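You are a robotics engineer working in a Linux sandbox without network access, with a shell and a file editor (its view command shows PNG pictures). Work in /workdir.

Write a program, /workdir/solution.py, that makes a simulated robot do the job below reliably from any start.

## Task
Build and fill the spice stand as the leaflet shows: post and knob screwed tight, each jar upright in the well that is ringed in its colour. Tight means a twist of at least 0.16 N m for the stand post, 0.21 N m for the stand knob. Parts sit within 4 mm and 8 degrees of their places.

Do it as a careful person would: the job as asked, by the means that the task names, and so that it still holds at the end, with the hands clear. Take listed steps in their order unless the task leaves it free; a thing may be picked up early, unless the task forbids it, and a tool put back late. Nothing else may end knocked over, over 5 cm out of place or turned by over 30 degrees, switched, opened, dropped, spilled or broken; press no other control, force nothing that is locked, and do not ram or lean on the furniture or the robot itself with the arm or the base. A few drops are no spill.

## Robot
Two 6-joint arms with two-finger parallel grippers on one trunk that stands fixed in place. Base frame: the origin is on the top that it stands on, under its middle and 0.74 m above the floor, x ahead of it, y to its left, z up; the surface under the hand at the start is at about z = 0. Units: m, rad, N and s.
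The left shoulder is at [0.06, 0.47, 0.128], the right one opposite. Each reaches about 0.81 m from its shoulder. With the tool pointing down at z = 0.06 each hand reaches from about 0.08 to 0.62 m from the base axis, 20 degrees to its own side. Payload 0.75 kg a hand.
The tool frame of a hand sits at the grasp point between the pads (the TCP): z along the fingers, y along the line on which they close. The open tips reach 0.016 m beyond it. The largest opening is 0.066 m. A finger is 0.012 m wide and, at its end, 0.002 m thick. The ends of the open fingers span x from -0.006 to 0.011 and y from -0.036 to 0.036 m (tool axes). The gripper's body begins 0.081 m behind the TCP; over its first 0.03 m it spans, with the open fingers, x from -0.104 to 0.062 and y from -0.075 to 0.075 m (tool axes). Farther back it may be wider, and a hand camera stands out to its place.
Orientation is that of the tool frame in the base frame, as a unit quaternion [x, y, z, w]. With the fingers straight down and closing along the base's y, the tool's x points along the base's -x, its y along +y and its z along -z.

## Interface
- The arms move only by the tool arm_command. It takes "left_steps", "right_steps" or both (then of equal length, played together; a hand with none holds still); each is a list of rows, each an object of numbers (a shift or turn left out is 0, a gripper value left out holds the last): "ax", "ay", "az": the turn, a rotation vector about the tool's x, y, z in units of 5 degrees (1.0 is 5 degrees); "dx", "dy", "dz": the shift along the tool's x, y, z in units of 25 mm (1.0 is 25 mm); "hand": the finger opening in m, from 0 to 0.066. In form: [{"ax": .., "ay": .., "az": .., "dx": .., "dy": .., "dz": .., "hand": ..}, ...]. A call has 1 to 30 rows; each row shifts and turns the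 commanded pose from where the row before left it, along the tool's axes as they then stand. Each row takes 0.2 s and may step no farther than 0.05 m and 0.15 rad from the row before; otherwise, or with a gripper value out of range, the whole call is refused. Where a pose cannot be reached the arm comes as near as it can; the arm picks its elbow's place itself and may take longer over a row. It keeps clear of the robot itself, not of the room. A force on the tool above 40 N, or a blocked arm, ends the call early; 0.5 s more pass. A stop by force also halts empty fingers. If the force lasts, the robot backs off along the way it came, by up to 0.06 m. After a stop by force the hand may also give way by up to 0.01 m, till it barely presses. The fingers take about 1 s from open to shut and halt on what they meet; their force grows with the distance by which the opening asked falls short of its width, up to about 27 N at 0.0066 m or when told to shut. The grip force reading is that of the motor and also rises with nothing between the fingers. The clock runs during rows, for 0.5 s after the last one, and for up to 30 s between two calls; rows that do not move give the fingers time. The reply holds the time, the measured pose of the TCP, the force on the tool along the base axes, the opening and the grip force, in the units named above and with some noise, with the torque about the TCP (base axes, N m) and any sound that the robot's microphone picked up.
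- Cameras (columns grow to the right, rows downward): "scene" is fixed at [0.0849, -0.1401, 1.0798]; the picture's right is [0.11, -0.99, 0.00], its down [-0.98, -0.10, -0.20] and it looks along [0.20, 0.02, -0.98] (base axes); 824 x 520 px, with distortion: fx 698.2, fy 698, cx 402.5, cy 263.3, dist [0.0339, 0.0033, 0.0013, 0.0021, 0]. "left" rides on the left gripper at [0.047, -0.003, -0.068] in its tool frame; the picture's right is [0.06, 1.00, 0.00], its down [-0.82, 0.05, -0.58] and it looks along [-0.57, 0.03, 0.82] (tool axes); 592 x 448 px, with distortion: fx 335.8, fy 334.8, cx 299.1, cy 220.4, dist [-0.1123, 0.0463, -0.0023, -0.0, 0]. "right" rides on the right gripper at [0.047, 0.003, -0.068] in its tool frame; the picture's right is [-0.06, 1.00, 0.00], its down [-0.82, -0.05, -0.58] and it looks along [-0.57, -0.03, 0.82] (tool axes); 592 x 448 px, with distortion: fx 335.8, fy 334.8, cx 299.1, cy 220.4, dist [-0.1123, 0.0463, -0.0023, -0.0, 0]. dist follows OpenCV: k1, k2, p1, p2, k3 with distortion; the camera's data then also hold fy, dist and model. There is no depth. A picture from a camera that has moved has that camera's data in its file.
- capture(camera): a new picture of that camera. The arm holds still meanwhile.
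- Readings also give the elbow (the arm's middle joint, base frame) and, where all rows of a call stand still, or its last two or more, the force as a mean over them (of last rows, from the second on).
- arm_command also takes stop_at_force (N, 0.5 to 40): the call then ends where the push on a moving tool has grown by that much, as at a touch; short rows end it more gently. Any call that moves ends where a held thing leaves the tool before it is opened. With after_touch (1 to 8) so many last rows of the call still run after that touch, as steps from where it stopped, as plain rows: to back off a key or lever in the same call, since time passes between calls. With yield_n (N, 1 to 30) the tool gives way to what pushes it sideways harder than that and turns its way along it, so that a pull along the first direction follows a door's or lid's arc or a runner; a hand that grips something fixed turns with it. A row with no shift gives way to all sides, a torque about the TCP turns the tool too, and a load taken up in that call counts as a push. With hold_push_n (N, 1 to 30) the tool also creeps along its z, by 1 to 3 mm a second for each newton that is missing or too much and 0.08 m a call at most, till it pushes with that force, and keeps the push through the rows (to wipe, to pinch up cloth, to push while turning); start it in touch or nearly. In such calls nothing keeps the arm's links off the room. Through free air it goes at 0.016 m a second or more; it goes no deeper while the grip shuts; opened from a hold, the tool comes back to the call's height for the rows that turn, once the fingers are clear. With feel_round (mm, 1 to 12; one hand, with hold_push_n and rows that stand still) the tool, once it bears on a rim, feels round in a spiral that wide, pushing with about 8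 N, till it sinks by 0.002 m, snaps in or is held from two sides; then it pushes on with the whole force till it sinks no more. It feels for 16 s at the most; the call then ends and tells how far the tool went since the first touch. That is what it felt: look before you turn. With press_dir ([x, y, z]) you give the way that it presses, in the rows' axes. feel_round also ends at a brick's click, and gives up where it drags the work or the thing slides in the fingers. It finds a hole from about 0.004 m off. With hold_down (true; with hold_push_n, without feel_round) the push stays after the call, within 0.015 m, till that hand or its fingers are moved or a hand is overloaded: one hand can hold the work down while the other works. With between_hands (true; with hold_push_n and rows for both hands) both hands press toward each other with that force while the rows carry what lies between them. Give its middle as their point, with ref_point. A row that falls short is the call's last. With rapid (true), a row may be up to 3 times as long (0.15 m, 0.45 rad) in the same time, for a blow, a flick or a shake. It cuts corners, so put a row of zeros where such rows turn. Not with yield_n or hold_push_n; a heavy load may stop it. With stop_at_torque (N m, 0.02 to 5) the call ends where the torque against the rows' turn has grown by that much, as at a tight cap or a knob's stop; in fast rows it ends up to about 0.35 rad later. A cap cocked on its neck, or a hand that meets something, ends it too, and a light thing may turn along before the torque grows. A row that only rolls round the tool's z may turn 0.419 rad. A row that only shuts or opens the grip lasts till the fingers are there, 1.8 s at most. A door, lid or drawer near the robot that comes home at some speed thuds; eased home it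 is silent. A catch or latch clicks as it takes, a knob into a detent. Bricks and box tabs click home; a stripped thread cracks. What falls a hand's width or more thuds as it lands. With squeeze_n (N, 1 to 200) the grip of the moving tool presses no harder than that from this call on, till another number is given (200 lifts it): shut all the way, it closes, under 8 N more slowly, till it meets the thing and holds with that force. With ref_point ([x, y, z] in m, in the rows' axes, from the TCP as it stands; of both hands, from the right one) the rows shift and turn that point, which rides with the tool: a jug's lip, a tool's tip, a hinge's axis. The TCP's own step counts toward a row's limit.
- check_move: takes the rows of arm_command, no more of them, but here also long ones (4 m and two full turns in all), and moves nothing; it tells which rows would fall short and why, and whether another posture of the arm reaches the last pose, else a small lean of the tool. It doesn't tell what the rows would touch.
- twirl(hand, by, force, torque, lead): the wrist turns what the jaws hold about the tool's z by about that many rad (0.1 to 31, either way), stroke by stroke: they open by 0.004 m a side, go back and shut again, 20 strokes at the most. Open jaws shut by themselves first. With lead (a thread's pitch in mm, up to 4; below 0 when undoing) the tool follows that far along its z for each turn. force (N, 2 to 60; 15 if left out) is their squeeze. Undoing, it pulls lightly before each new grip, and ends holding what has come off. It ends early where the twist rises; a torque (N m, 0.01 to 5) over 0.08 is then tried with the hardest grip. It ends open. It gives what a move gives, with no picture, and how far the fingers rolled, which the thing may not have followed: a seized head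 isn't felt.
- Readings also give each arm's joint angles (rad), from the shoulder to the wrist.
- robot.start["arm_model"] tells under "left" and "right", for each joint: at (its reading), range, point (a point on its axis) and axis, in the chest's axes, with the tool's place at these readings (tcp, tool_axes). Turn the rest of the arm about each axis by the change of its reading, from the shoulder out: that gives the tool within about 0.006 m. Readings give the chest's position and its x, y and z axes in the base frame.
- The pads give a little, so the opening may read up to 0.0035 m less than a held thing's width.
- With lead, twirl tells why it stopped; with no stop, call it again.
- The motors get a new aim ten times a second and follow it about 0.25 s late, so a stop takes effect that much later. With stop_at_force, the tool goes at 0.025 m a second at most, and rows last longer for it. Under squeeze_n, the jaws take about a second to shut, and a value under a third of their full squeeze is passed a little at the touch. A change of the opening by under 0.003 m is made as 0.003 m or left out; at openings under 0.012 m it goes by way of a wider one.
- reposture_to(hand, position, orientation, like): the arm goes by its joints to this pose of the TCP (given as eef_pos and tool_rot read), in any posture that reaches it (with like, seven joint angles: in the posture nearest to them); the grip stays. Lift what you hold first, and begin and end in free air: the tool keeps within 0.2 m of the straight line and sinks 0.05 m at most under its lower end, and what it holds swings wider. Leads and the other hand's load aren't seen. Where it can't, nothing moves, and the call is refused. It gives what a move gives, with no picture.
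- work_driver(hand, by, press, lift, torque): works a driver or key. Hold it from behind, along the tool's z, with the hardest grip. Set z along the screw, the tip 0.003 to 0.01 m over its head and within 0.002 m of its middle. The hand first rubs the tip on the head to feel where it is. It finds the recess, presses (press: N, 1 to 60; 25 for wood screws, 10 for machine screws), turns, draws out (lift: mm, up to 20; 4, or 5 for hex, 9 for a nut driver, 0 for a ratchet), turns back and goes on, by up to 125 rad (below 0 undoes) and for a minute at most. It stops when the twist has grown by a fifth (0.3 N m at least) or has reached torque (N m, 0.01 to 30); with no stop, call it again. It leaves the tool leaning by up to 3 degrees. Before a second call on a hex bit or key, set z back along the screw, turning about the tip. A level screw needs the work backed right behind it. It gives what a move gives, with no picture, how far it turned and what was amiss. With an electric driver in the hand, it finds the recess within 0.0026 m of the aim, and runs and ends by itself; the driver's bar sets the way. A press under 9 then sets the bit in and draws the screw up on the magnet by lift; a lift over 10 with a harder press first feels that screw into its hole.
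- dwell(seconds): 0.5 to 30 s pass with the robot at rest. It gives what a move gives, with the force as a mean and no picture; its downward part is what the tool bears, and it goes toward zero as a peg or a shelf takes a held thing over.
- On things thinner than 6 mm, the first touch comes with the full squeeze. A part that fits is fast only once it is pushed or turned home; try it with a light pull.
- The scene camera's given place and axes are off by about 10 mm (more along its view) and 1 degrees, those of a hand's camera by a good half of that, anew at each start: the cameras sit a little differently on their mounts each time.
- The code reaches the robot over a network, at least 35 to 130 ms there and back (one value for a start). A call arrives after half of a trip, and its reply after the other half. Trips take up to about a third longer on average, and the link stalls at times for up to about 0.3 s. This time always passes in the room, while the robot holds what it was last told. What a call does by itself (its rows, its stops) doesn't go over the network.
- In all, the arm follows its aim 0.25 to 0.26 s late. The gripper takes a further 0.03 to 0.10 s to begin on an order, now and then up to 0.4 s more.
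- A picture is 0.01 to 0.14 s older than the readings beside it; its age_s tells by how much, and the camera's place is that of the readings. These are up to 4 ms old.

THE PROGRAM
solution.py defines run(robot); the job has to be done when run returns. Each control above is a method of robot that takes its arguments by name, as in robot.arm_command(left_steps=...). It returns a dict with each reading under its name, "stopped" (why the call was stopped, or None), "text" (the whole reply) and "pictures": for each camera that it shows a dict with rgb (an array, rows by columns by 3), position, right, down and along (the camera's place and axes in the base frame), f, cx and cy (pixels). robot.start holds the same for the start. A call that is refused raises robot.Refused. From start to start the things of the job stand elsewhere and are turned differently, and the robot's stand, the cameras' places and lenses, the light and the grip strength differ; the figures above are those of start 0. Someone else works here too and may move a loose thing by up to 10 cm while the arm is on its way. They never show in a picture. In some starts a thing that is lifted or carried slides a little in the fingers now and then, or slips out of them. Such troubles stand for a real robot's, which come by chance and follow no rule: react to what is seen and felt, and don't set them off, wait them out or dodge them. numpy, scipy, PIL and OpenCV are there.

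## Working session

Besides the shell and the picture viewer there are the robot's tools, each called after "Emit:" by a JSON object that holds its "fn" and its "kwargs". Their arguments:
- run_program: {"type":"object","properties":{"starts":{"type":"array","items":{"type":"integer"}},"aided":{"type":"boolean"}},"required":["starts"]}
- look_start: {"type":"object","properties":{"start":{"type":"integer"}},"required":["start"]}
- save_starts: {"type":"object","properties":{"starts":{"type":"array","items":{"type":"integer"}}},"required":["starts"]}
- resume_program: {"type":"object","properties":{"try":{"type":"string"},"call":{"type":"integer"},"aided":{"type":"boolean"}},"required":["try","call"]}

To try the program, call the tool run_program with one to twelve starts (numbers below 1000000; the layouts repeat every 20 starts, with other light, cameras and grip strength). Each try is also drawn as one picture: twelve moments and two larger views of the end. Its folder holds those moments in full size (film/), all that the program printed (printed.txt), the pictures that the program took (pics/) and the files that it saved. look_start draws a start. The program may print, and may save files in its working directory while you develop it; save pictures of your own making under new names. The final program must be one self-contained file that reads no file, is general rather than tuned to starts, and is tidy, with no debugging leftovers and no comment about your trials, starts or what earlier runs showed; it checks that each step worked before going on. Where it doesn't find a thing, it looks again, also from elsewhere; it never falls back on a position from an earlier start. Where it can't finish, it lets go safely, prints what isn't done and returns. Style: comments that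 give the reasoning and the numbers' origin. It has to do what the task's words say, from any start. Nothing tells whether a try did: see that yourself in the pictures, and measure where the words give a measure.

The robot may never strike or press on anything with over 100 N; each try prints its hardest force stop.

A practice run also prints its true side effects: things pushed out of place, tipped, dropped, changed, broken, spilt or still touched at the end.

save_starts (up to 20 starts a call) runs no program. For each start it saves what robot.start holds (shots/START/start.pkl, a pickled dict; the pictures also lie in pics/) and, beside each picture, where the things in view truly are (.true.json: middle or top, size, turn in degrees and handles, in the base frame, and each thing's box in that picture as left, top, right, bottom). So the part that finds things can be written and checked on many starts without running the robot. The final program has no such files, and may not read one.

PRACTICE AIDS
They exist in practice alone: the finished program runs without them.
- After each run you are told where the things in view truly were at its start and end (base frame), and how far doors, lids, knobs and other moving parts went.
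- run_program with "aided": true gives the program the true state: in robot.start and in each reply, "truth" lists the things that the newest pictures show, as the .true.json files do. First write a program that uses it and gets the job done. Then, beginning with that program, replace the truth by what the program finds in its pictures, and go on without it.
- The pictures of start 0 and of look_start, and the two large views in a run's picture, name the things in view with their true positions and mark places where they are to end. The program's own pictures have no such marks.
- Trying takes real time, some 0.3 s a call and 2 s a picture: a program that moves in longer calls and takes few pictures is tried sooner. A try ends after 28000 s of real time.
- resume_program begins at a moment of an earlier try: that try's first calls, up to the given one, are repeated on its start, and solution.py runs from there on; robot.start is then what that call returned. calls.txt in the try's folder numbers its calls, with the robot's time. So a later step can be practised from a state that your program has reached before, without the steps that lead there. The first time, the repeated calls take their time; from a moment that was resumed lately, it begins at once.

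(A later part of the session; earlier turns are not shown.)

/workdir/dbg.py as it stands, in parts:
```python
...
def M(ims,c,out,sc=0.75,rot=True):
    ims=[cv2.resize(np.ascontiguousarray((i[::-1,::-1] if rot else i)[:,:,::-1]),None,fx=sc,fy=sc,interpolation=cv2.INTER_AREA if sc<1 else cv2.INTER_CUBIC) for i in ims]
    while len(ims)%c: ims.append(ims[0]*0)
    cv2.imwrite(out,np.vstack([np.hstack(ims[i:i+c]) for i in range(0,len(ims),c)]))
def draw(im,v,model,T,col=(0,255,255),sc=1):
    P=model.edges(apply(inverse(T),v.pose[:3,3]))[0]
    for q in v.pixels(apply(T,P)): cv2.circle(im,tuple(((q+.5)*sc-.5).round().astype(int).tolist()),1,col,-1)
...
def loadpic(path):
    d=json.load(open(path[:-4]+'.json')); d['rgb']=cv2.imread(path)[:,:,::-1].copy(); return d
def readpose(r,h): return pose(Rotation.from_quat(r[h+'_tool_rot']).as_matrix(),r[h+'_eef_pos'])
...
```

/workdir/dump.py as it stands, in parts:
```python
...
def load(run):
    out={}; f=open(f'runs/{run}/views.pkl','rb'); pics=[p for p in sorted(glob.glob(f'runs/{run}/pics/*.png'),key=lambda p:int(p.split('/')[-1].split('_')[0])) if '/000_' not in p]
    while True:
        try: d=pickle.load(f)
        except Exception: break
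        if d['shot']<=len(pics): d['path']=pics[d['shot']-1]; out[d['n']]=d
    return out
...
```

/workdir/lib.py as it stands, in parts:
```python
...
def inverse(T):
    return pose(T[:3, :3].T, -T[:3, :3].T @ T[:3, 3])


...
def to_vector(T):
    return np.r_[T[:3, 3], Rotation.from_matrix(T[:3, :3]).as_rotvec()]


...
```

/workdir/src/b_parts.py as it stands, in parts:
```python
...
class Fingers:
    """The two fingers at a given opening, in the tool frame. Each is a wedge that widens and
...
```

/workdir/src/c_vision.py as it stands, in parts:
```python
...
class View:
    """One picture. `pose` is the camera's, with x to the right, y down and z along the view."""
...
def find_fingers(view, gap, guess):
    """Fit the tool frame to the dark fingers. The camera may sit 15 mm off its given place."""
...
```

```bash
cd /workdir && cat src/g_lookout.py src/h_plan.py
```

```text
# ---------------------------------------------------------------------------------------------
# Knowing where the parts are

def grid(x, y, step, z=(0, 0)):
    """Points this far apart that fill the spans in x, y and z."""
    spans = (np.linspace(a, b, 1 + int(round((b - a) / step))) for a, b in (x, y, z))
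    return np.stack(np.meshgrid(*spans), axis=-1).reshape(-1, 3)


class Lookout:
    """Keeps the room's record true. `unsure` holds the parts that no hand's camera has seen at
    their recorded place, or that one has missed there."""
    TABLE = (0.08, 0.58), (-0.68, 0.58)  # As far as the arms reach, in x and in y.

    def __init__(self, robot, room, arms):
        self.robot, self.room, self.places, self.arms = robot, room, room.places, arms
        self.scene_fix = np.eye(4)
        self.unsure = set(SEATS)

    def make_way(self, arm=None):
        for other in self.arms:
            if other is not arm:
                other.park()

    def scene(self):
        view = View(self.robot.capture(camera="scene")["pictures"]["scene"])
        view.pose = self.scene_fix @ view.pose
        return view.without([shape for arm in self.arms for shape in arm.shapes()]
                            + [apply(T, skin_of(solids[:1])) for T, solids in self.room.fixtures[1:]])

    def viewpoints(self, arm, target, distances, slants):
        """Clear postures in which the camera sees the target just short of the fingertips (27
        degrees from the tool's axis), and where the camera then is."""
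        outward, tools = bearing(target - arm.linkage.shoulder), []
        for turn, slant, distance in itertools.product(range(-150, 151, 25), slants, distances):
            axes = facing(outward + turn * DEG, (slant - 27) * DEG)
            eye = target + distance * rot_z(outward + turn * DEG) @ rot_y(-slant * DEG) @ UP
            tools.append(pose(axes, eye - axes @ arm.mount[:3, 3]))
        q = np.array([arm.linkage.joints(T) for T in tools])
        # The fingers stay above the post's height, in case a part stands where none is recorded.
        clear = (arm.clearance(q) > 0.04) & (np.array(tools)[:, 2, 3] > 0.17)
        return q[clear], (np.array(tools) @ arm.mount)[clear, :3, 3]

    def sight_foot(self, arm):
        """Fit the camera's mount to the fingers, and the foot to nine very different views."""
        self.make_way(arm)
        x, y, _ = target = self.places[FOOT][:3, 3]
        q, _ = self.viewpoints(arm, target, (0.24, 0.3, 0.36), (10, 22, 34, 46, 58))
        if not len(q):
            raise Trouble(f"the {arm.side} hand can't get a view of the foot")
        chosen = [q[arm.sweep(q, np.median(q, axis=0)).argmin()]]
        while len(chosen) < 9:
            chosen.append(q[np.min([arm.sweep(q, c) for c in chosen], axis=0).argmax()])
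        views, mounts = [], []
        while chosen:
            nearest = chosen.pop(int(arm.sweep(np.array(chosen), arm.q()).argmin()))
            arm.travel(arm.linkage.tool(nearest))
            views.append(arm.capture())
            mounts.append(to_vector(inverse(arm.linkage.tool(arm.reading)) @ views[-1].pose))
        arm.given_mount = from_vector(np.mean(mounts, axis=0))
        # In the mean of the pictures only the fingers stay sharp.
        steady = copy.copy(views[0])
        steady.rgb, steady.pose = np.mean([v.rgb for v in views], axis=0), arm.given_mount
        fingers = find_fingers(steady, arm.gap, np.eye(4))
        if fingers.hits < 50:
            raise Trouble(f"the {arm.side} camera doesn't show its fingers clearly")
        arm.mount, sightings = inverse(fingers.pose) @ arm.given_mount, []
        for view in views:
            reading = arm.reading_of(view)
            view.pose = arm.linkage.tool(reading) @ arm.mount
            fit = find_plate(view, FOOT, FOOT.height, (x - 0.18, x + 0.18, y - 0.18, y + 0.18))
            if fit.hits > 120:
                fit.pose = inverse(view.pose) @ fit.pose
                sightings.append((reading, fit))
        if len(sightings) < 5:
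            raise Trouble(f"the {arm.side} camera saw the foot too seldom")
        return sightings

    def calibrate(self):
        """Calibrate both arms and the scene camera on the foot, and make a first record."""
        self.make_way()
        self.scene_fix = np.eye(4)
        before = self.anywhere(self.scene(), FOOT)
        if not before:
            raise Trouble("the foot is not to be seen")
        self.places[FOOT] = shift(z=FOOT.height)
        self.room.put(FOOT, before.pose)
        sightings = {arm: self.sight_foot(arm) for arm in self.arms}
        foot, worst = fit_linkages(sightings, self.places[FOOT])
        self.make_way()
        view = self.scene()
        after = self.anywhere(view, FOOT)
        if not after or apart(before.pose, after.pose) > 0.004 or worst > 5:
            raise Trouble("the views of the foot don't agree")
        self.room.put(FOOT, foot)
        self.scene_fix = shift(*(foot - after.pose)[:3, 3])
        view.pose = self.scene_fix @ view.pose
        for part in (TIER, *JARS.values(), POST, KNOB):
            fit = self.anywhere(view, part)
            if fit:
                self.room.put(part, fit.pose)

    def uncovered(self, view, part):
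        """The view without the parts that may stand before this one."""
        T, eye = self.places[part], view.pose
        things = {**self.places, **{arm.held: arm.tool() @ arm.in_hand
                                    for arm in self.arms if arm.held}}
        hulls = []
        for other, S in things.items():
            higher = apply(S, other.middle)[2] > apply(T, part.middle)[2]
            if Plate in (type(part), type(other)):
                covers = higher
            else:
                covers = other not in self.places or apart(S, eye) < apart(T, eye)
            if covers and other is not part:
                hulls += [apply(S, skin_of([solid])) for solid in other.solids]
        return view.without(hulls)

    def near(self, view, part, reach=0.012):
        """The fit of a part within this reach of its recorded place, or None; and the share of
        its edges that would show there."""
        T, view = self.places[part], self.uncovered(view, part)
        edges = part.edges(apply(inverse(T), view.pose[:3, 3]))[0]
        shown = view.shows(apply(T, edges))
        if shown * len(edges) < 25:
            return None, shown
        distance = np.linalg.norm(apply(T, part.middle) - view.pose[:3, 3])
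        if isinstance(part, Plate):
            spread = [0.005, 0.005, 0.002, 0.008, 0.008, 0.05]
            starts = sorted(grid((-reach, reach), (-reach, reach), reach / 2), key=np.linalg.norm)
            for start in starts:
                fit = fit_edges(view, part, shift(*start) @ T, spread, (10, 5, 3, 1.5))
                if fit.hits >= 20 and fit.share > 0.6:
                    return fit, shown
            return None, shown
        step = np.clip(distance / 60, 0.002, 0.004)
        feet = T[:3, 3] + grid((-reach, reach), (-reach, reach), step)
        fit = find_turned(view, part, feet, 0 * feet + T[:3, 2], step,
                          [0.01, 0.01, 0.003, 0.04, 0.04, 1e-6], T)
        return (fit if fit and fit.share > 0.45 else None), shown

    def anywhere(self, view, part, wrong=()):
        """Search the table for a part, standing or lying, except at places known to be wrong."""
        if isinstance(part, Plate):
            fit = find_plate(view, part, part.height + 0.002, np.ravel(self.TABLE))
            return fit if fit.hits > 60 else None
        # Other parts and the dark insides of the wells could be taken for it.
        plates = [(p, self.places[p]) for p in (FOOT, TIER) if p in self.places]
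        view = view.without(
            [apply(T, p.skin) for p, T in self.places.items() if isinstance(p, Turned)]
            + [apply(T, well + 0.021 * circle(12)) for p, T in plates for well in p.wells.values()])
        fits = []
        for step, axes in ((0.004, [UP]), (0.007, circle(24))):
            spots = grid(*self.TABLE, step) + 0.003 * UP
            for T in wrong:
                spots = spots[np.linalg.norm(spots[:, :2] - apply(T, part.middle)[:2], axis=1) > 0.02]
            for plate, T in plates:
                over = np.linalg.norm(spots[:, :2] - T[:2, 3], axis=1) < plate.radius
                spots[over, 2] = T[2, 3]
            feet = np.vstack([spots + (1 - axis[2]) * (part.radius * UP - part.height / 2 * axis)
                              for axis in axes])
            loose = 0.02 if len(axes) == 1 else 0.15
            fit = find_turned(view, part, feet, np.repeat(axes, len(spots), axis=0), step,
                              [0.01, 0.01, loose / 15, loose, loose, 1e-6])
            fits += [fit] if fit and fit.share > 0.4 else []
            if fit and fit.share > 0.65:
                break
        return max(fits, key=lambda f: f.share, default=None)

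    def review(self, view, parts):
        """Bring the record of these parts up to date from a hand camera's picture."""
        for part in parts:
            if part in self.places:
                fit, shown = self.near(view, part, 0.016 if part in self.unsure else 0.008)
                if fit and shown > 0.35:
                    self.room.put(part, fit.pose)
                    self.unsure.discard(part)
                elif shown > 0.7:
                    self.unsure.add(part)

    def loose_parts(self, around, reach):
        return [p for p, T in self.places.items()
                if p not in self.room.stand and apart(T, around) < reach]

    def views_of(self, target, ignore=(), distance=0.27):
        """Pictures of a point from two sides by each hand in turn, the nearer hand first."""
        for arm in sorted(self.arms, key=lambda a: np.linalg.norm(target - a.linkage.shoulder)):
            self.make_way(arm)
            q, eyes = self.viewpoints(arm, target, [distance], (20, 35, 50))
            if len(q):
                rays = target + np.linspace(0.02, 0.6, 20)[:, None] * (eyes - target)[:, None]
                hidden = self.room.clearance(rays, -1, (arm.side, *ignore)) < 0.01
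                cost = hidden + 0.3 * arm.sweep(q, arm.q()) + 0.1 * abs(q[:, 5])
                for _ in range(2):
                    best = q[cost.argmin()]
                    cost += 2 * (arm.sweep(q, best) < 0.15)
                    arm.travel(arm.linkage.tool(best))
                    yield arm.look()

    def inspect(self, part):
        """Go and look at a part and what stands round it; tells whether it is there."""
        self.unsure.add(part)
        for view in self.views_of(apply(self.places[part], part.middle), [part]):
            self.review(view, {part, *self.loose_parts(self.places[part], 0.2)})
            if part not in self.unsure:
                return True
        return False

    def search_views(self, last):
        """The scene from above, then the table bit by bit from where a part was last known."""
        self.make_way()
        yield self.scene()
        for target in sorted(grid((0.2, 0.44), (-0.6, 0.48), 0.24),
                             key=lambda p: np.linalg.norm(p - last)):
            yield from itertools.islice(self.views_of(target, distance=0.36), 1)
            yield self.scene()

    def find(self, part):
        """Search for a part that is not where it was thought to be."""
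        last, wrong = self.places.get(part, self.places[FOOT]), []
        for view in self.search_views(last[:3, 3]):
            for _ in range(2):
                self.places.pop(part, None)
                fit = self.anywhere(view, part, wrong)
                if not fit:
                    break
                self.room.put(part, fit.pose)
                if self.inspect(part):
                    return
                wrong.append(fit.pose)
        self.places.pop(part, None)
        raise Trouble(f"the {part.name} is not to be found")

    def make_sure(self):
        while self.unsure:
            part = min(self.unsure, key=lambda p: (p not in self.places, p.name))
            if not (part in self.places and self.inspect(part)):
                self.find(part)

    def measure_held(self, arm, view):
        """Measure how a turned part sits in the fingers: it may have slid, or swung about the
        line between the pads."""
        part, feet, axes = arm.held, [], []
        for swing in np.arange(-24, 25, 4) * DEG:
            T = view.tool @ shift(z=0.008) @ pose(rot_y(swing)) @ shift(z=-0.008) @ arm.in_hand
            feet.append(T[:3, 3] + grid((-0.008, 0.008), (0, 0), 0.002, (-0.01, 0.02))
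                        @ view.tool[:3, :3].T)
            axes.append(0 * feet[-1] + T[:3, 2])
        fit = find_turned(view, part, np.vstack(feet), np.vstack(axes), 0.002,
                          [0.005] * 3 + [0.06, 0.06, 1e-6], view.tool @ arm.in_hand)
        if not fit or fit.share < 0.45:
            raise Trouble(f"the {part.name} is not seen in the fingers")
        arm.in_hand = inverse(view.tool) @ fit.pose
        return fit


# ---------------------------------------------------------------------------------------------
# Choosing grips

class Grip:
    """A way to hold a part: its pose in the tool frame, its width between the pads, the openings
    before it is taken and after it is let go, and how much less this grip is liked (in m of
    clearance)."""

    def __init__(self, in_hand, width, wide, narrow, cost=0.0):
        self.in_hand, self.width = in_hand, width
        self.wide, self.narrow, self.cost = wide, narrow, cost


def grip_at(point, axes, pad):
    """A part's pose in the tool frame, with this spot of the pads at this point of the part."""
    return inverse(pose(axes, point - axes @ pad))


def grips(part, tilts):
    if part is TIER:
        # By the wall between two wells, with the middle of the tier before the camera and the
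        # fingertips 11 mm down in the wells.
        wells = list(TIER.wells.values())
        return [Grip(grip_at((a + b) / 2, facing(bearing(-a - b)), (0.003, 0, Fingers.TIP - 0.011)),
                     0.025, 0.042, 0.040) for a, b in zip(wells, np.roll(wells, 1, axis=0))]
    # The post's flange and the lower edge of the knob's head lie 10 mm behind the fingertips
    # and on the wrist's axis, ready to be turned. A jar's upper half lies on the pads' middle.
    height, width, pad = {POST: (0.103, 0.042, (0, 0, 0.004)), KNOB: (0.021, 0.032, (0, 0, 0.004))
                          }.get(part, (0.056, 0.040, (0.003, 0, 0.008)))
    # At a tilt of 10 degrees the camera sees a jar's side, and its well under it.
    return [Grip(grip_at(height * UP, facing(0, tilt * DEG), pad), width, width + 0.02,
                 width + 0.012, 0.0001 * abs(tilt - 10)) for tilt in tilts]


def best_posture(arm, part, T, in_hand, gap, rise):
    """The tool's pose for holding a part at T, and a rating of the room that the hand has there
    and on its way straight down from `rise` above; None where it has none. A turned part may be
    taken from any side."""
    if isinstance(part, Plate):
        sides = [T]
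    else:
        axes = turn_onto(UP, T[:3, 2])
        if lean(T) > 10 * DEG:
            axes = axes @ rot_z(bearing(T[:3, 2]))  # The first side has the pads level.
        sides = [pose(axes @ rot_z(a), T[:3, 3]) for a in np.arange(0, 360, 15) * DEG]
    tools = np.array(sides) @ inverse(in_hand)
    q = np.array([[arm.linkage.joints(shift(z=z) @ tool) for z in (0, rise / 3, rise)]
                  for tool in tools])
    slack = arm.slack(q.reshape(-1, 6)).reshape(-1, 3)
    inside = (slack[:, 0] > 0) & (slack[:, 2] > -arm.STRETCH)
    if not inside.any():
        return None, -1.0
    tools, q, slack = tools[inside], q[inside], slack[inside].min(axis=1)
    clear = arm.clearance(q.reshape(-1, 6), hand_skin(gap), Room.TRAY_FLOOR, [part], arm.STRETCH)
    clear = clear.reshape(-1, 3).min(axis=1)
    rating = (np.minimum(clear, 0.014) + 0.3 * np.minimum(slack, 0.02)
              - 0.0015 * abs(q[:, 0, 5]) - 0.003 * arm.sweep(q[:, 0], arm.q()).clip(0, 0.3))
    k = np.where(clear > 0.003, rating, -1).argmax()
    return (tools[k], rating[k]) if clear[k] > 0.003 else (None, -1.0)


def best_move(arms, part, start, end, tilts):
    """The rating, arm and grip for taking a part from one pose to another, or None."""
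    moves = []
    for arm, grip in itertools.product(arms, grips(part, tilts)):
        put, at_end = best_posture(arm, part, end, grip.in_hand, grip.narrow, 0.035)
        if put is not None:
            take, at_start = best_posture(arm, part, start, grip.in_hand, grip.wide, 0.05)
            if take is not None:
                moves.append((min(at_start, at_end) - grip.cost, arm, grip))
    return max(moves, key=lambda m: m[0], default=None)
```

```bash
cd /workdir && cat src/i_job.py spy.py x4.py dump.py ed.py build.sh dbg.py
```

```text
# ---------------------------------------------------------------------------------------------
# The job

class Job:
    SHOULDERS = {"left": (0.06, 0.47, 0.128), "right": (0.06, -0.47, 0.128)}
    TWIST = {POST: 0.22, KNOB: 0.28}  # A third over the least that counts as tight, in N m.
    PITCH = 1.25                      # Of an M8 thread, in mm.
    TILTS = (0, 10, 20, 30, 40)

    def __init__(self, robot):
        self.robot, self.room = robot, Room(self.SHOULDERS.values())
        self.places = self.room.places
        self.arms = [Arm(robot, side, Linkage(at), self.room)
                     for side, at in self.SHOULDERS.items()]
        self.lookout = Lookout(robot, self.room, self.arms)

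    def seat(self, part):
        plate, place, _ = SEATS[part]
        return self.places[plate] @ place

    def posture(self, arm, part, T, in_hand, gap, rise):
        tool, _ = best_posture(arm, part, T, in_hand, gap, rise)
        if tool is None:
            raise Trouble(f"the {arm.side} hand has no room for the {part.name}")
        return tool

    def see(self, arm, part, others=()):
        """Measure a part and others from where the hand is; all must be where they were."""
        self.lookout.unsure.add(part)
        self.lookout.review(arm.look(), {part, *others})
        if self.lookout.unsure:
            raise Trouble("not where expected: " + names(self.lookout.unsure))

    def pick(self, arm, part, grip):
        def tool():
            return self.posture(arm, part, self.places[part], grip.in_hand, grip.wide, 0.05)

        self.lookout.make_way(arm)
        arm.grip(grip.wide)
        arm.travel(tool() @ shift(z=-0.075))
        self.see(arm, part, self.lookout.loose_parts(self.places[part], 0.12))
        T = tool()
        arm.travel(shift(z=0.05) @ T)
        if arm.slide(T, stop_at_force=20):
            raise Trouble(f"the hand met something on its way down to the {part.name}")
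        for _ in range(3):
            arm.settle(T, 0.001)
            self.see(arm, part)
            T = tool()
            if apart(T, arm.tool()) < (0.001 if part in self.TWIST else 0.002):
                break
        arm.grip(0.0)
        arm.held, arm.grip_used = part, grip
        arm.in_hand = inverse(arm.tool()) @ self.places.pop(part)
        self.check_hold(arm)
        arm.slide(shift(z=0.05) @ arm.tool())
        self.check_hold(arm)

    def check_hold(self, arm):
        # The pads give by up to 3.5 mm, and their slope takes up to 3 mm more.
        if not -0.009 < arm.gap - arm.grip_used.width < 0.003:
            raise Trouble(f"the fingers stand {arm.gap * 1000:.0f} mm apart: "
                          f"they don't hold the {arm.held.name}")

    def sight(self, arm):
        """The held part's pose and its seat's, from one picture."""
        plate, place, _ = SEATS[arm.held]
        view = arm.look()
        self.check_hold(arm)
        self.lookout.measure_held(arm, view)
        fit, shown = self.lookout.near(view, plate, 0.008)
        if fit:
            self.room.put(plate, fit.pose)
        elif shown > 0.2:
            self.lookout.unsure.add(plate)
            raise Trouble(f"the {plate.name} is not where it was")
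        return view.tool @ arm.in_hand, (fit.pose if fit else self.places[plate]) @ place

    def align(self, arm):
        """Bring the held part 5 mm over its stud or well. Gives the tool's pose for its seat."""
        part, height = arm.held, SEATS[arm.held][2] + 0.005

        def tool(seat):
            return self.posture(arm, part, seat, arm.in_hand, arm.grip_used.narrow, height)

        arm.travel(shift(z=height + 0.025) @ tool(self.seat(part)))
        for attempt in range(7):
            held, seat = self.sight(arm)
            T = tool(seat)
            x, y, z = apply(inverse(seat), held[:3, 3])
            # The chamfers catch 2 mm; ask for less at first.
            if (np.hypot(x, y) < 0.0008 + 0.0002 * attempt and abs(z - height) < 0.004
                    and lean(inverse(seat) @ held) < 2.5 * DEG):
                return T
            arm.slide(shift(z=height) @ T)
            arm.settle(shift(z=height) @ T, 0.0006, arm.in_hand[:3, 3])
        raise Trouble(f"the {part.name} can't be brought over its place")

    def let_go(self, arm, T):
        """Open the fingers and rise; the part is then expected at T."""
        part = arm.held
        arm.grip(arm.grip_used.narrow)
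        arm.held = None
        self.room.put(part, T)
        self.lookout.unsure.add(part)
        arm.slide(shift(z=0.04) @ arm.tool())

    def check_seat(self, view, part):
        """Accept a part that is within 3 mm and 5 degrees of its seat."""
        plate, place, _ = SEATS[part]
        on, fit = self.lookout.near(view, plate, 0.008)[0], self.lookout.near(view, part, 0.006)[0]
        if not fit:
            raise Trouble(f"the {part.name} is not seen in its place")
        off = inverse((on.pose if on else self.places[plate]) @ place) @ fit.pose
        if np.linalg.norm(off[:3, 3]) > 0.003 or lean(off) > 5 * DEG:
            self.room.put(part, fit.pose)
            raise Trouble(f"the {part.name} is {np.linalg.norm(off[:3, 3]) * 1000:.0f} mm and "
                          f"{lean(off) / DEG:.0f} degrees from its place")
        self.places[part] = self.seat(part)
        self.room.stand.add(part)
        self.lookout.unsure.discard(part)

    def put_jar(self, arm):
        jar = arm.held
        for _ in range(3):
            T = self.align(arm)
            arm.slide(T, free=False, stop_at_force=15)
            held, seat = self.sight(arm)
            # From 5 mm over the well's floor the jar is guided, and may drop the rest.
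            if apply(inverse(seat), held[:3, 3])[2] < 0.005:
                self.let_go(arm, seat)
                return self.check_seat(arm.look(), jar)
            arm.slide(shift(z=0.03) @ T)
        raise Trouble(f"the {jar.name} doesn't go into its well")

    def screw(self, arm):
        part, entry = arm.held, SEATS[arm.held][2]
        for _ in range(3):
            T = self.align(arm)
            # The thread begins 5.5 mm over the seat. Aiming 3 mm deeper presses with about 5 N.
            arm.slide(shift(z=0.0025) @ T, free=False, stop_at_force=20)
            held, seat = self.sight(arm)
            if apply(inverse(seat), held[:3, 3])[2] < entry - 0.004:
                break
            arm.slide(shift(z=0.03) @ T)
        else:
            raise Trouble(f"the {part.name} doesn't go onto its stud")
        grip, arm.held = arm.grip_used, None
        self.room.put(part, held)
        for _ in range(8):
            arm.read(self.robot.twirl(hand=arm.side, by=31, force=20, lead=self.PITCH,
                                      torque=self.TWIST[part]))
            arm.lose_command()
            stopped = arm.reply["stopped"]
            view = arm.look()
            self.lookout.review(view, [SEATS[part][0], part])
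            if stopped:
                break
            T = self.posture(arm, part, self.places[part], grip.in_hand, grip.narrow, 0.0)
            arm.settle(T, 0.001)
        arm.slide(shift(z=0.03) @ arm.tool())
        self.check_seat(arm.look(), part)

    def put_aside(self, arm, spot):
        part = arm.held

        def tool():
            return self.posture(arm, part, spot, arm.in_hand, arm.grip_used.narrow, 0.03)

        arm.travel(shift(z=0.035) @ tool())
        self.lookout.measure_held(arm, arm.look())
        T = tool()
        arm.slide(shift(z=0.012) @ T)
        arm.slide(shift(z=-0.002) @ T, free=False, stop_at_force=12)
        self.let_go(arm, spot)
        self.see(arm, part)

    def spare_spots(self, part):
        """Places where a part can stand on a flat, bare surface: those of one tint all round in
        the scene camera's picture, away from all that is recorded."""
        self.lookout.make_way()
        view = self.lookout.scene()
        spots = grid((0.19, 0.45), (-0.4, 0.4), 0.01) + 0.002 * UP
        rings = np.vstack([r * circle(16) for r in np.array([0.3, 0.7, 1]) * (part.radius + 0.014)])
        tints = tint(view.colours(view.pixels(spots[:, None] + rings)))
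        even = np.nan_to_num(abs(tints - tints.mean(axis=1, keepdims=True)).max(axis=(1, 2)), nan=1)
        room = self.room.clearance(spots[:, None] + 0.015 * UP, -1, [part]) - part.radius
        return spots[(even < 0.035) & (room > 0.025)]

    def relay(self, part):
        """Stand a jar where an arm can take it on to its well."""
        spots, moves = self.spare_spots(part), []
        reach = np.max([np.linalg.norm(spots - a.linkage.shoulder, axis=1) for a in self.arms], axis=0)
        while len(spots) and len(moves) < 3:
            spot = shift(*spots[reach.argmin()])
            rest = np.linalg.norm(spots - spot[:3, 3], axis=1) > 0.04
            spots, reach = spots[rest], reach[rest]
            first = best_move(self.arms, part, self.places[part], spot, self.TILTS)
            second = first and best_move(self.arms, part, spot, self.seat(part), self.TILTS)
            if second:
                moves.append((min(first[0], second[0]), *first[1:], spot))
        if not moves:
            raise Trouble(f"there is no way to bring the {part.name} to its place")
        _, arm, grip, spot = max(moves, key=lambda m: m[0])
        self.pick(arm, part, grip)
        self.put_aside(arm, spot)

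    def fill(self, plate):
        todo = sorted((JARS[c] for c in plate.colours), key=lambda j: self.seat(j)[1, 3])
        for jar in todo:
            move = best_move(self.arms, jar, self.places[jar], self.seat(jar), self.TILTS)
            if not move or move[0] < 0.006:
                self.relay(jar)
                move = best_move(self.arms, jar, self.places[jar], self.seat(jar), self.TILTS)
            self.pick(move[1], jar, move[2])
            self.put_jar(move[1])


def names(parts):
    return ", ".join(sorted(part.name for part in parts))



import pickle, time, traceback
np.set_printoptions(precision=4, suppress=True, linewidth=220)
class Spy:
    def __init__(s,robot): s.robot=robot; s.start=robot.start; s.Refused=robot.Refused; s.truth={}; s.note(robot.start); s.n=0; s.t=0; s.shots=0
    def note(s,r):
        for t in r.get('truth',[]): s.truth[t['name']]=t
    def __getattr__(s,n):
        def f(**k):
            r=getattr(s.robot,n)(**k); s.note(r); s.n+=1; s.shots+=n=='capture'; s.t=r.get('time_s',s.t)
            odd=[l for l in r.get('text','').split('\n') if not l.startswith(('time_s','left_','right_','chest','left joints','right joints','head pan'))]
            if odd and n!='capture': print('    call',s.n,n,odd)
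            return r
        return f
    def of(s,part):
        key=part.name.split()[0]
        c=[t for k,t in s.truth.items() if key in k.split() and 'tray' not in k and (k.endswith('jar') or k.endswith(key))]
        return c[0] if c else None
SPY=None
def err(part,T):
    t=SPY.of(part)
    if not t or T is None: return ''
    c=apply(T,{FOOT:(0,0,-0.006),TIER:(0,0,-0.01)}.get(part,(0,0,part.height/2)))
    return f"err {((c-t['centre'])*1000).round().astype(int)} tilt {lean(T)/DEG:.1f}/{t['tilt']}"+(f" yaw {bearing(T[:,0])/DEG:.1f}/{t['yaw']}" if isinstance(part,Plate) else '')
def nm(a):
    if isinstance(a,Arm): return a.side
    if hasattr(a,'name'): return a.name
    if isinstance(a,Grip): return f'tilt{np.arccos(-a.in_hand[2,2])/DEG:.0f}'
    if isinstance(a,np.ndarray) and a.shape==(4,4): return str(a[:3,3].round(3))
    return ''
def trace(cls,name,after=None,head=True):
    f=getattr(cls,name)
    def g(self,*a,**k):
        if head: print(f'[{SPY.n} t{SPY.t:.0f} cpu{time.process_time():.0f}]',name,*[nm(x) for x in a],flush=True)
        r=f(self,*a,**k)
        if after: after(self,r,*a)
        return r
    setattr(cls,name,g)
def a_near(self,r,view,part,*a):
    f,sh=r; print(f'      {SPY.n} near',part.name,f'shown {sh:.2f}',*( (f.hits,f'{f.share:.2f}',err(part,f.pose)) if f else ('NONE',)))
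def a_any(self,f,view,part,*a):
    print(f'      {SPY.n} anywhere',part.name,*( (f.hits,f'{f.share:.2f}',err(part,f.pose)) if f else ('NONE',)))
def a_held(self,r,arm,view):
    print(f'      {SPY.n} held',(arm.in_hand[:3,3]*1000).round(1),arm.in_hand[:3,2].round(3),r.hits,f'{r.share:.2f}','gap',arm.gap,err(arm.held,view.tool@arm.in_hand))
def a_sight(self,r,arm):
    o=inverse(r[1])@r[0]; print(f'    {SPY.n} sight off',((r[0]-r[1])[:3,3]*1000).round(1),f'{lean(o)/DEG:.1f} deg','F',arm.reply[arm.side+'_contact_force'])
def a_seat(self,r,view,part):
    t=SPY.of(part); f=SPY.of(SEATS[part][0]); print('    SEATED',part.name,t and (t['centre'],t['tilt']),f and (f['centre'],f['yaw']))
def spy(robot):
    global SPY
    SPY=Spy(robot)
    import sys; sys.stdout=open('log.txt','w',buffering=1)
    look=Arm.look; scene=Lookout.scene; DUMP=open('views.pkl','wb')
    def dump(v,room,arm=None):
        pickle.dump(dict(n=SPY.n,shot=SPY.shots,lens=v.lens,pose=v.pose,tool=getattr(v,'tool',None),side=arm and arm.side,gap=arm and arm.gap,held=arm and arm.held and arm.held.name,in_hand=arm and arm.in_hand,
            places={p.name:T for p,T in room.places.items()},stand=[p.name for p in room.stand],truth=dict(SPY.truth),mask=np.packbits(np.isnan(v.rgb[...,0]))),DUMP); DUMP.flush(); return v
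    Arm.look=lambda self: dump(look(self),self.room,self)
    Lookout.scene=lambda self: dump(scene(self),self.room)
    for n in ('pick','put_jar','screw','put_aside','relay','put_tier','recover','tighten','take_off'):
        if hasattr(Job,n): trace(Job,n)
    for n in ('inspect','find','calibrate','survey'):
        if hasattr(Lookout,n): trace(Lookout,n)
    trace(Lookout,'near',a_near,False); trace(Lookout,'anywhere',a_any,False); trace(Lookout,'measure_held',a_held,False)
    trace(Job,'sight',a_sight,False); trace(Job,'check_seat',a_seat,False)
    f=globals()['fit_linkages']
    def g(s,foot):
        t=time.process_time(); r=f(s,foot); print('   calib',[len(v) for v in s.values()],round(r[1],1),err(FOOT,r[0]),[(a.linkage.offsets/DEG).round(1) for a in s],round(time.process_time()-t,1)); return r
    globals()['fit_linkages']=g
    return SPY
def run(robot):
    robot=spy(robot); job=Job(robot)
    see=job.see
    def see2(arm,part,others=()):
        try: see(arm,part,others)
        except Trouble as t: print('IGNORED',t); job.lookout.unsure.clear()
    job.see=see2
    try:
        job.lookout.calibrate(); job.lookout.make_sure()
        job.fill(FOOT)
    except Exception: traceback.print_exc(file=__import__('sys').stdout)
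from dbg import *
PARTS={p.name:p for p in [FOOT,TIER,POST,KNOB,*JARS.values()]}
def load(run):
    out={}; f=open(f'runs/{run}/views.pkl','rb'); pics=[p for p in sorted(glob.glob(f'runs/{run}/pics/*.png'),key=lambda p:int(p.split('/')[-1].split('_')[0])) if '/000_' not in p]
    while True:
        try: d=pickle.load(f)
        except Exception: break
        if d['shot']<=len(pics): d['path']=pics[d['shot']-1]; out[d['n']]=d
    return out
def view(d):
    v=View(loadpic(d['path'])); v.pose=d['pose']; v.tool=d['tool']; v.raw=loadpic(d['path'])['rgb']
    v.rgb[np.unpackbits(d['mask'])[:v.rgb[...,0].size].reshape(v.rgb.shape[:2])>0]=np.nan; return v
def world(d):
    class A: pass
    room=Room([]); room.places.update({PARTS[n]:T.copy() for n,T in d['places'].items()}); room.stand={PARTS[n] for n in d['stand']}
    a=A(); a.held=PARTS.get(d['held']); a.in_hand=d['in_hand']; a.tool=lambda: d['tool']; a.gap=d['gap']
    return Lookout(None,room,[a]),a
def tr(d,part):
    key=part.name.split()[0]
    c=[t for k,t in d['truth'].items() if key in k.split() and 'tray' not in k and (k.endswith('jar') or k.endswith(key))]
    return c[0] if c else None
def over(v,part,T,im=None,sc=1):
    im=v.raw.copy() if im is None else im
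    if sc!=1 and im.shape==v.raw.shape: im=big(im,sc)
    points,along,inward,paints=part.edges(apply(inverse(T),v.pose[:3,3])); C=inverse(v.pose)@T
    at,n=edge_pixels(v,lambda p:apply(C,p),points,along,inward); off,mer,ins=nearest_edges(v,at,n,1.5,paints,part.behind)
    for q,o,m,i in zip(at,off,mer,ins): cv2.circle(im,tuple(((q+.5)*sc-.5).round().astype(int).tolist()),2,(0,255,255) if m>.15 and abs(o)<1 else (255,0,0) if i else (255,255,0),-1)
    return im
def sub(path, old, new):
    path='/workdir/src/'+[f for f in __import__('os').listdir('/workdir/src') if f.startswith(path)][0] if '/' not in path else path
    s=open(path).read(); assert s.count(old)==1,(path,old,s.count(old)); open(path,'w').write(s.replace(old,new))
def cut(path, a, b, new):
    path='/workdir/src/'+[f for f in __import__('os').listdir('/workdir/src') if f.startswith(path)][0]
    s=open(path).read(); i=s.index(a); j=s.index(b,i) if b else len(s); open(path,'w').write(s[:i]+new+s[j:])
#!/bin/bash
cd /workdir; cat src/*.py > lib.py; cat lib.py "$@" > solution.py; python3 -m py_compile solution.py
import pickle, json, time, sys, glob
from lib import *
np.set_printoptions(precision=4, suppress=True, linewidth=200)
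def M(ims,c,out,sc=0.75,rot=True):
    ims=[cv2.resize(np.ascontiguousarray((i[::-1,::-1] if rot else i)[:,:,::-1]),None,fx=sc,fy=sc,interpolation=cv2.INTER_AREA if sc<1 else cv2.INTER_CUBIC) for i in ims]
    while len(ims)%c: ims.append(ims[0]*0)
    cv2.imwrite(out,np.vstack([np.hstack(ims[i:i+c]) for i in range(0,len(ims),c)]))
def draw(im,v,model,T,col=(0,255,255),sc=1):
    P=model.edges(apply(inverse(T),v.pose[:3,3]))[0]
    for q in v.pixels(apply(T,P)): cv2.circle(im,tuple(((q+.5)*sc-.5).round().astype(int).tolist()),1,col,-1)
def big(rgb,sc=2): return cv2.resize(rgb,None,fx=sc,fy=sc,interpolation=cv2.INTER_CUBIC)
def loadpic(path):
    d=json.load(open(path[:-4]+'.json')); d['rgb']=cv2.imread(path)[:,:,::-1].copy(); return d
def readpose(r,h): return pose(Rotation.from_quat(r[h+'_tool_rot']).as_matrix(),r[h+'_eef_pos'])
def grid(x0,x1,y0,y1,z,step):
    x,y=np.meshgrid(np.arange(x0,x1,step),np.arange(y0,y1,step)); F=np.c_[x.ravel(),y.ravel(),0*x.ravel()+z]; return F,0*F+UP
```

View /workdir/start0/pics/000_scene.png

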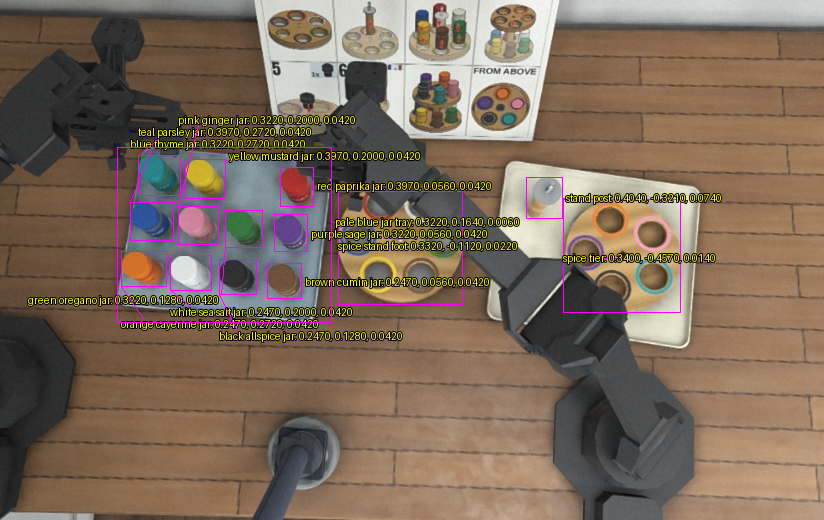

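```bash
cd /workdir && ls runs runs/012_start16 runs/012_start16/pics && tail -30 runs/012_start16/log.txt; cat runs/012_start4/log.txt | cut -c1-170 | tail -90
```

```text
runs:
002_start4
003_start4
004_start0
004_start16
004_start4
004_start9
005_start13
005_start4
006_start0
006_start16
006_start9
007_start9
008_start1
008_start9
009_start9
010_start0
011_start0
011_start16
011_start4
012_start0
012_start16
012_start4
012_start7

runs/012_start16:
calls.txt
film
film.png
log.txt
pics
printed.txt
solution.py
views.pkl

runs/012_start16/pics:
000_left.json
000_left.png
000_right.json
000_right.png
000_scene.json
000_scene.png
007_scene.json
007_scene.png
009_left.json
009_left.png
012_left.json
012_left.png
014_left.json
014_left.png
016_left.json
016_left.png
019_left.json
019_left.png
022_left.json
022_left.png
024_left.json
024_left.png
027_left.json
027_left.png
031_left.json
031_left.png
035_right.json
035_right.png
038_right.json
038_right.png
040_right.json
040_right.png
043_right.json
043_right.png
045_right.json
045_right.png
048_right.json
048_right.png
050_right.json
050_right.png
054_right.json
054_right.png
056_right.json
056_right.png
[0 t0 cpu0] calibrate
      6 anywhere foot 203 0.70 err [-26  -2  -1] tilt 1.3/0 yaw -86.3/-86.0
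Traceback (most recent call last):
  File "solution.py", line 1597, in run
    job.lookout.calibrate(); job.lookout.make_sure()
    ~~~~~~~~~~~~~~~~~~~~~^^
  File "solution.py", line 1554, in g
    r=f(self,*a,**k)
  File "solution.py", line 1057, in calibrate
    sightings = {arm: self.sight_foot(arm) for arm in self.arms}
                      ~~~~~~~~~~~~~~~^^^^^
  File "solution.py", line 1035, in sight_foot
    raise Trouble(f"the {arm.side} camera doesn't show its fingers clearly")
<run_path>.Trouble: the right camera doesn't show its fingers clearly
      102 near foot shown 0.18 50 1.00 p0.00 err [ 5 -2  0] tilt 0.1/0 yaw -86.6/-86.0
    102 sight off [ 1.7  1.4 22.9] 0.3 deg F [-2.7, 8.3, -1.3]
      112 held [31.  -1.3 56.7] [-0.501  0.022 -0.865] gap 0.0388 err [ 5 -1 -1] tilt 0.2/0
      112 near foot shown 0.17 47 1.00 p0.00 err [ 6 -2  0] tilt 0.1/0 yaw -86.7/-86.0
    112 sight off [-0.7 -1.6 25.2] 0.3 deg F [5.5, -11.5, -0.7]
      122 held [31.  -1.2 56.7] [-0.501  0.022 -0.865] gap 0.0388 err [ 5 -1 -1] tilt 0.3/0
      122 near foot shown 0.19 52 1.00 p0.00 err [ 6 -2  0] tilt 0.1/0 yaw -86.7/-86.0
    122 sight off [-0.9  0.7 20.4] 0.3 deg F [-2.5, 6.3, -1.5]
    call 123 arm_command ["stopped in row 4 (left hand): the force on the tool changed by as much as was asked; the commanded pose now lies on the row's line, as far alon
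      124 held [36.1 -1.3 58. ] [-0.62   0.024 -0.784] gap 0.0388 err [ 6 -4 -4] tilt 7.5/3
      124 near foot shown 0.17 50 1.00 p0.00 err [ 5 -2  0] tilt 0.1/0 yaw -86.6/-86.0
    124 sight off [-0.9  0.7 11.9] 7.5 deg F [-4.0, 9.3, -3.1]
      129 held [36.8 -1.4 59.3] [-0.643  0.027 -0.766] gap 0.0388 err [ 7 -6 -6] tilt 2.6/3
      129 near foot shown 0.11 30 1.00 p0.00 err [ 6 -2  0] tilt 0.1/0 yaw -86.8/-86.0
    129 sight off [-0.9  0.8 39.3] 2.5 deg F [5.1, -11.9, -0.7]
      137 held [36.7 -1.2 58.9] [-0.64   0.022 -0.768] gap 0.0388 err [ 8 -5 -6] tilt 0.3/6
      137 near foot shown 0.15 41 1.00 p0.00 err [ 6 -2  0] tilt 0.1/0 yaw -86.7/-86.0
    137 sight off [ 0.4  0.4 23.3] 0.3 deg F [0.6, 0.5, 0.6]
      139 held [37.6 -1.3 60. ] [-0.663  0.024 -0.748] gap 0.0388 err [ 8 -6 -7] tilt 1.8/6
      139 near foot shown 0.24 64 0.96 p0.00 err [ 6 -2  0] tilt 0.1/0 yaw -86.6/-86.0
    139 sight off [ 0.2 -0.2 -2.6] 1.9 deg F [1.3, -2.9, 3.0]
      142 near foot shown 0.09 24 1.00 p0.00 err [ 6 -2  0] tilt 0.0/0 yaw -86.8/-86.0
      142 near green jar shown 0.77 80 0.82 p0.71 err [ 5 -2  0] tilt 0.5/0
    SEATED green jar ([0.336, -0.128, 0.048], 0) ([0.332, -0.062, 0.022], -86.0)
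[142 t184 cpu13] pick left brown jar tilt20
      145 near purple jar shown 0.85 99 0.91 p0.65 err [ 6 -1  1] tilt 0.2/0
      145 near brown jar shown 1.00 112 0.88 p0.81 err [7 0 1] tilt 0.2/0
      145 near black jar shown 0.17 NONE
      154 near brown jar shown 1.00 112 0.90 p0.79 err [6 0 1] tilt 0.1/0
[156 t203 cpu14] put_jar left
      158 held [23.4 -0.  60. ] [-0.344 -0.    -0.939] gap 0.0388 err [ 6 -1  0] tilt 0.4/0
      158 near foot shown 0.25 68 0.99 p0.00 err [ 6 -2  0] tilt 0.1/0 yaw -86.7/-86.0
    158 sight off [-1.2  1.  45.9] 0.5 deg F [-4.2, 11.1, -3.6]
      168 held [23.4 -0.  60. ] [-0.344 -0.    -0.939] gap 0.0388 err [6 0 0] tilt 0.4/0
      168 near foot shown 0.22 63 1.00 p0.00 err [ 6 -2  0] tilt 0.1/0 yaw -86.7/-86.0
    168 sight off [ 0.1 -1.5 24.4] 0.3 deg F [-2.1, 4.8, -0.4]
      178 held [23.4 -0.  60. ] [-0.344  0.    -0.939] gap 0.0388 err [ 5 -1  0] tilt 0.5/1
      178 near foot shown 0.22 63 1.00 p0.00 err [ 6 -2  0] tilt 0.1/0 yaw -86.7/-86.0
    178 sight off [ 0.5 -2.  25.8] 0.4 deg F [-0.4, -1.5, -4.9]
      187 held [23.4 -0.  60. ] [-0.344 -0.    -0.939] gap 0.0388 err [ 6 -1  0] tilt 0.3/0
      187 near foot shown 0.23 65 0.98 p0.00 err [ 6 -2  0] tilt 0.1/0 yaw -86.7/-86.0
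    187 sight off [ 0.4  0.3 23.9] 0.2 deg F [-3.9, 10.4, -2.2]
      189 held [23.7  0.1 59.8] [-0.348 -0.001 -0.937] gap 0.0388 err [5 0 0] tilt 0.5/0
      189 near foot shown 0.23 64 1.00 p0.00 err [ 6 -1  0] tilt 0.1/0 yaw -86.7/-86.0
    189 sight off [0.9 0.7 0.1] 0.6 deg F [1.6, -1.8, 9.1]
      192 near foot shown 0.24 67 1.00 p0.00 err [ 6 -2  0] tilt 0.1/0 yaw -86.6/-86.0
      192 near brown jar shown 0.89 94 0.86 p0.87 err [6 0 1] tilt 0.6/0
    SEATED brown jar ([0.278, -0.099, 0.048], 0) ([0.332, -0.062, 0.022], -86.0)
[192 t236 cpu14] pick left white jar tilt30
      196 near blue jar shown 0.86 90 0.94 p0.69 err [ 8 -4  1] tilt 0.3/0
      196 near pink jar shown 0.86 101 0.92 p0.87 err [ 7 -4  1] tilt 0.0/0
      196 near white jar shown 0.93 78 0.67 p0.91 err [ 8 -4  1] tilt 0.2/0
      196 near black jar shown 0.18 NONE
      196 near orange jar shown 0.72 87 0.95 p0.84 err [ 8 -4  1] tilt 0.4/0
      200 near white jar shown 0.85 74 0.72 p0.84 err [7 0 1] tilt 0.1/0
      202 near white jar shown 0.79 65 0.69 p0.85 err [7 0 1] tilt 0.2/0
[204 t261 cpu15] put_jar left
      208 held [32.1 -0.6 56.8] [-0.507  0.01  -0.862] gap 0.0388 err [ 6 -1  0] tilt 0.8/1
      208 near foot shown 0.09 24 0.96 p0.00 err [ 6 -2  0] tilt 0.1/0 yaw -86.7/-86.0
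    208 sight off [ 0.5  0.4 46. ] 0.8 deg F [-6.8, 10.1, -2.3]
      214 held [39.1 -0.8 71.6] [-0.479  0.013 -0.878] gap 0.0388 err [  5  -1 -16] tilt 1.7/0
      214 near foot shown 0.16 43 0.98 p0.00 err [ 6 -2  0] tilt 0.1/0 yaw -86.6/-86.0
    214 sight off [-0.4 -1.8  7.5] 1.7 deg F [-5.9, 10.5, -2.8]
      224 held [38.7 -0.7 72.5] [-0.462  0.008 -0.887] gap 0.0388 err [  5  -1 -17] tilt 0.6/2
      224 near foot shown 0.09 25 1.00 p0.00 err [ 6 -2  0] tilt 0.1/0 yaw -86.6/-86.0
    224 sight off [ 0.6  2.2 19.8] 0.5 deg F [-2.7, 5.9, -1.2]
Traceback (most recent call last):
  File "solution.py", line 1598, in run
    job.fill(FOOT)
    ~~~~~~~~^^^^^^
  File "solution.py", line 1513, in fill
    self.put_jar(move[1])
    ~~~~~~~~~~~~^^^^^^^^^
  File "solution.py", line 1554, in g
    r=f(self,*a,**k)
  File "solution.py", line 1423, in put_jar
    T = self.align(arm)
  File "solution.py", line 1385, in align
    held, seat = self.sight(arm)
                 ~~~~~~~~~~^^^^^
  File "solution.py", line 1554, in g
    r=f(self,*a,**k)
  File "solution.py", line 1367, in sight
    self.lookout.measure_held(arm, view)
    ~~~~~~~~~~~~~~~~~~~~~~~~~^^^^^^^^^^^
  File "solution.py", line 1554, in g
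    r=f(self,*a,**k)
  File "solution.py", line 1221, in measure_held
    raise Trouble(f"the {part.name} is not seen in the fingers")
<run_path>.Trouble: the white jar is not seen in the fingers
```

```bash
cd /workdir && ./build.sh && cat > t17.py <<'E'
from dbg import *
import sys
def steady(run,side):
    pics=[p for p in sorted(glob.glob(f'runs/{run}/pics/*_{side}.png')) if '/000_' not in p][:9]
    if len(pics)<9: return None
    vs=[View(loadpic(p)) for p in pics]
    s=copy.copy(vs[0]); s.rgb=np.mean([v.rgb for v in vs],axis=0)
    d=pickle.load(open(f'shots/{run.split("start")[1]}/start.pkl','rb'))
    s.pose=inverse(readpose(d,side))@View(d['pictures'][side]).pose
    return s
ims=[]
for run in ['011_start0','011_start4','011_start16','012_start0','012_start4','012_start7','012_start16']:
    for side in ('left','right'):
        s=steady(run,side)
        if s is None: continue
        f=find_fingers(s,0.066,np.eye(4))
        print(run,side,f.hits,round(f.share,2),(to_vector(f.pose)*1000).round(1))
        if '012_start16' in run:
            im=s.rgb.clip(0,255).astype(np.uint8); draw(im,s,Fingers(0.066),f.pose); ims.append(im)
M(ims,2,'tmp/f.png',1.0,False)
E
python3 t17.py
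```

```text
011_start0 left 97 0.99 [-1.7  4.   0.9 -2.3 11.9  9.4]
011_start0 right 93 0.99 [-1.5  4.3 -4.7  0.4 -2.2 -3.3]
011_start4 left 94 0.99 [-2.3 -1.6 -5.9  5.  -1.   2.1]
011_start4 right 87 0.99 [  5.4   3.1 -11.2  -2.6   3.9  -2.5]
011_start16 left 100 0.99 [-1.5 -0.8  4.5  6.8  3.4  0.2]
011_start16 right 48 0.48 [-0.6 -1.3 10.1  3.2  4.7 -3.4]
012_start0 left 97 0.99 [-1.7  4.   0.9 -2.2 11.8  9.4]
012_start0 right 93 0.99 [-1.5  4.3 -4.7  0.1 -2.4 -3.5]
012_start4 left 94 0.99 [-2.3 -1.6 -5.9  4.9 -0.9  2.1]
012_start4 right 87 0.99 [  5.4   3.1 -11.2  -2.6   3.7  -2.6]
012_start7 left 91 0.99 [ 8.3 -4.5 -3.3 -1.9 -2.1  1.5]
012_start7 right 99 0.99 [-8.  -5.8  5.  -2.5  4.3  6.3]
012_start16 left 100 0.99 [-1.5 -0.8  4.5  6.8  3.5  0.1]
012_start16 right 45 0.45 [-0.6 -1.3 10.   3.1  5.1 -2. ]
```

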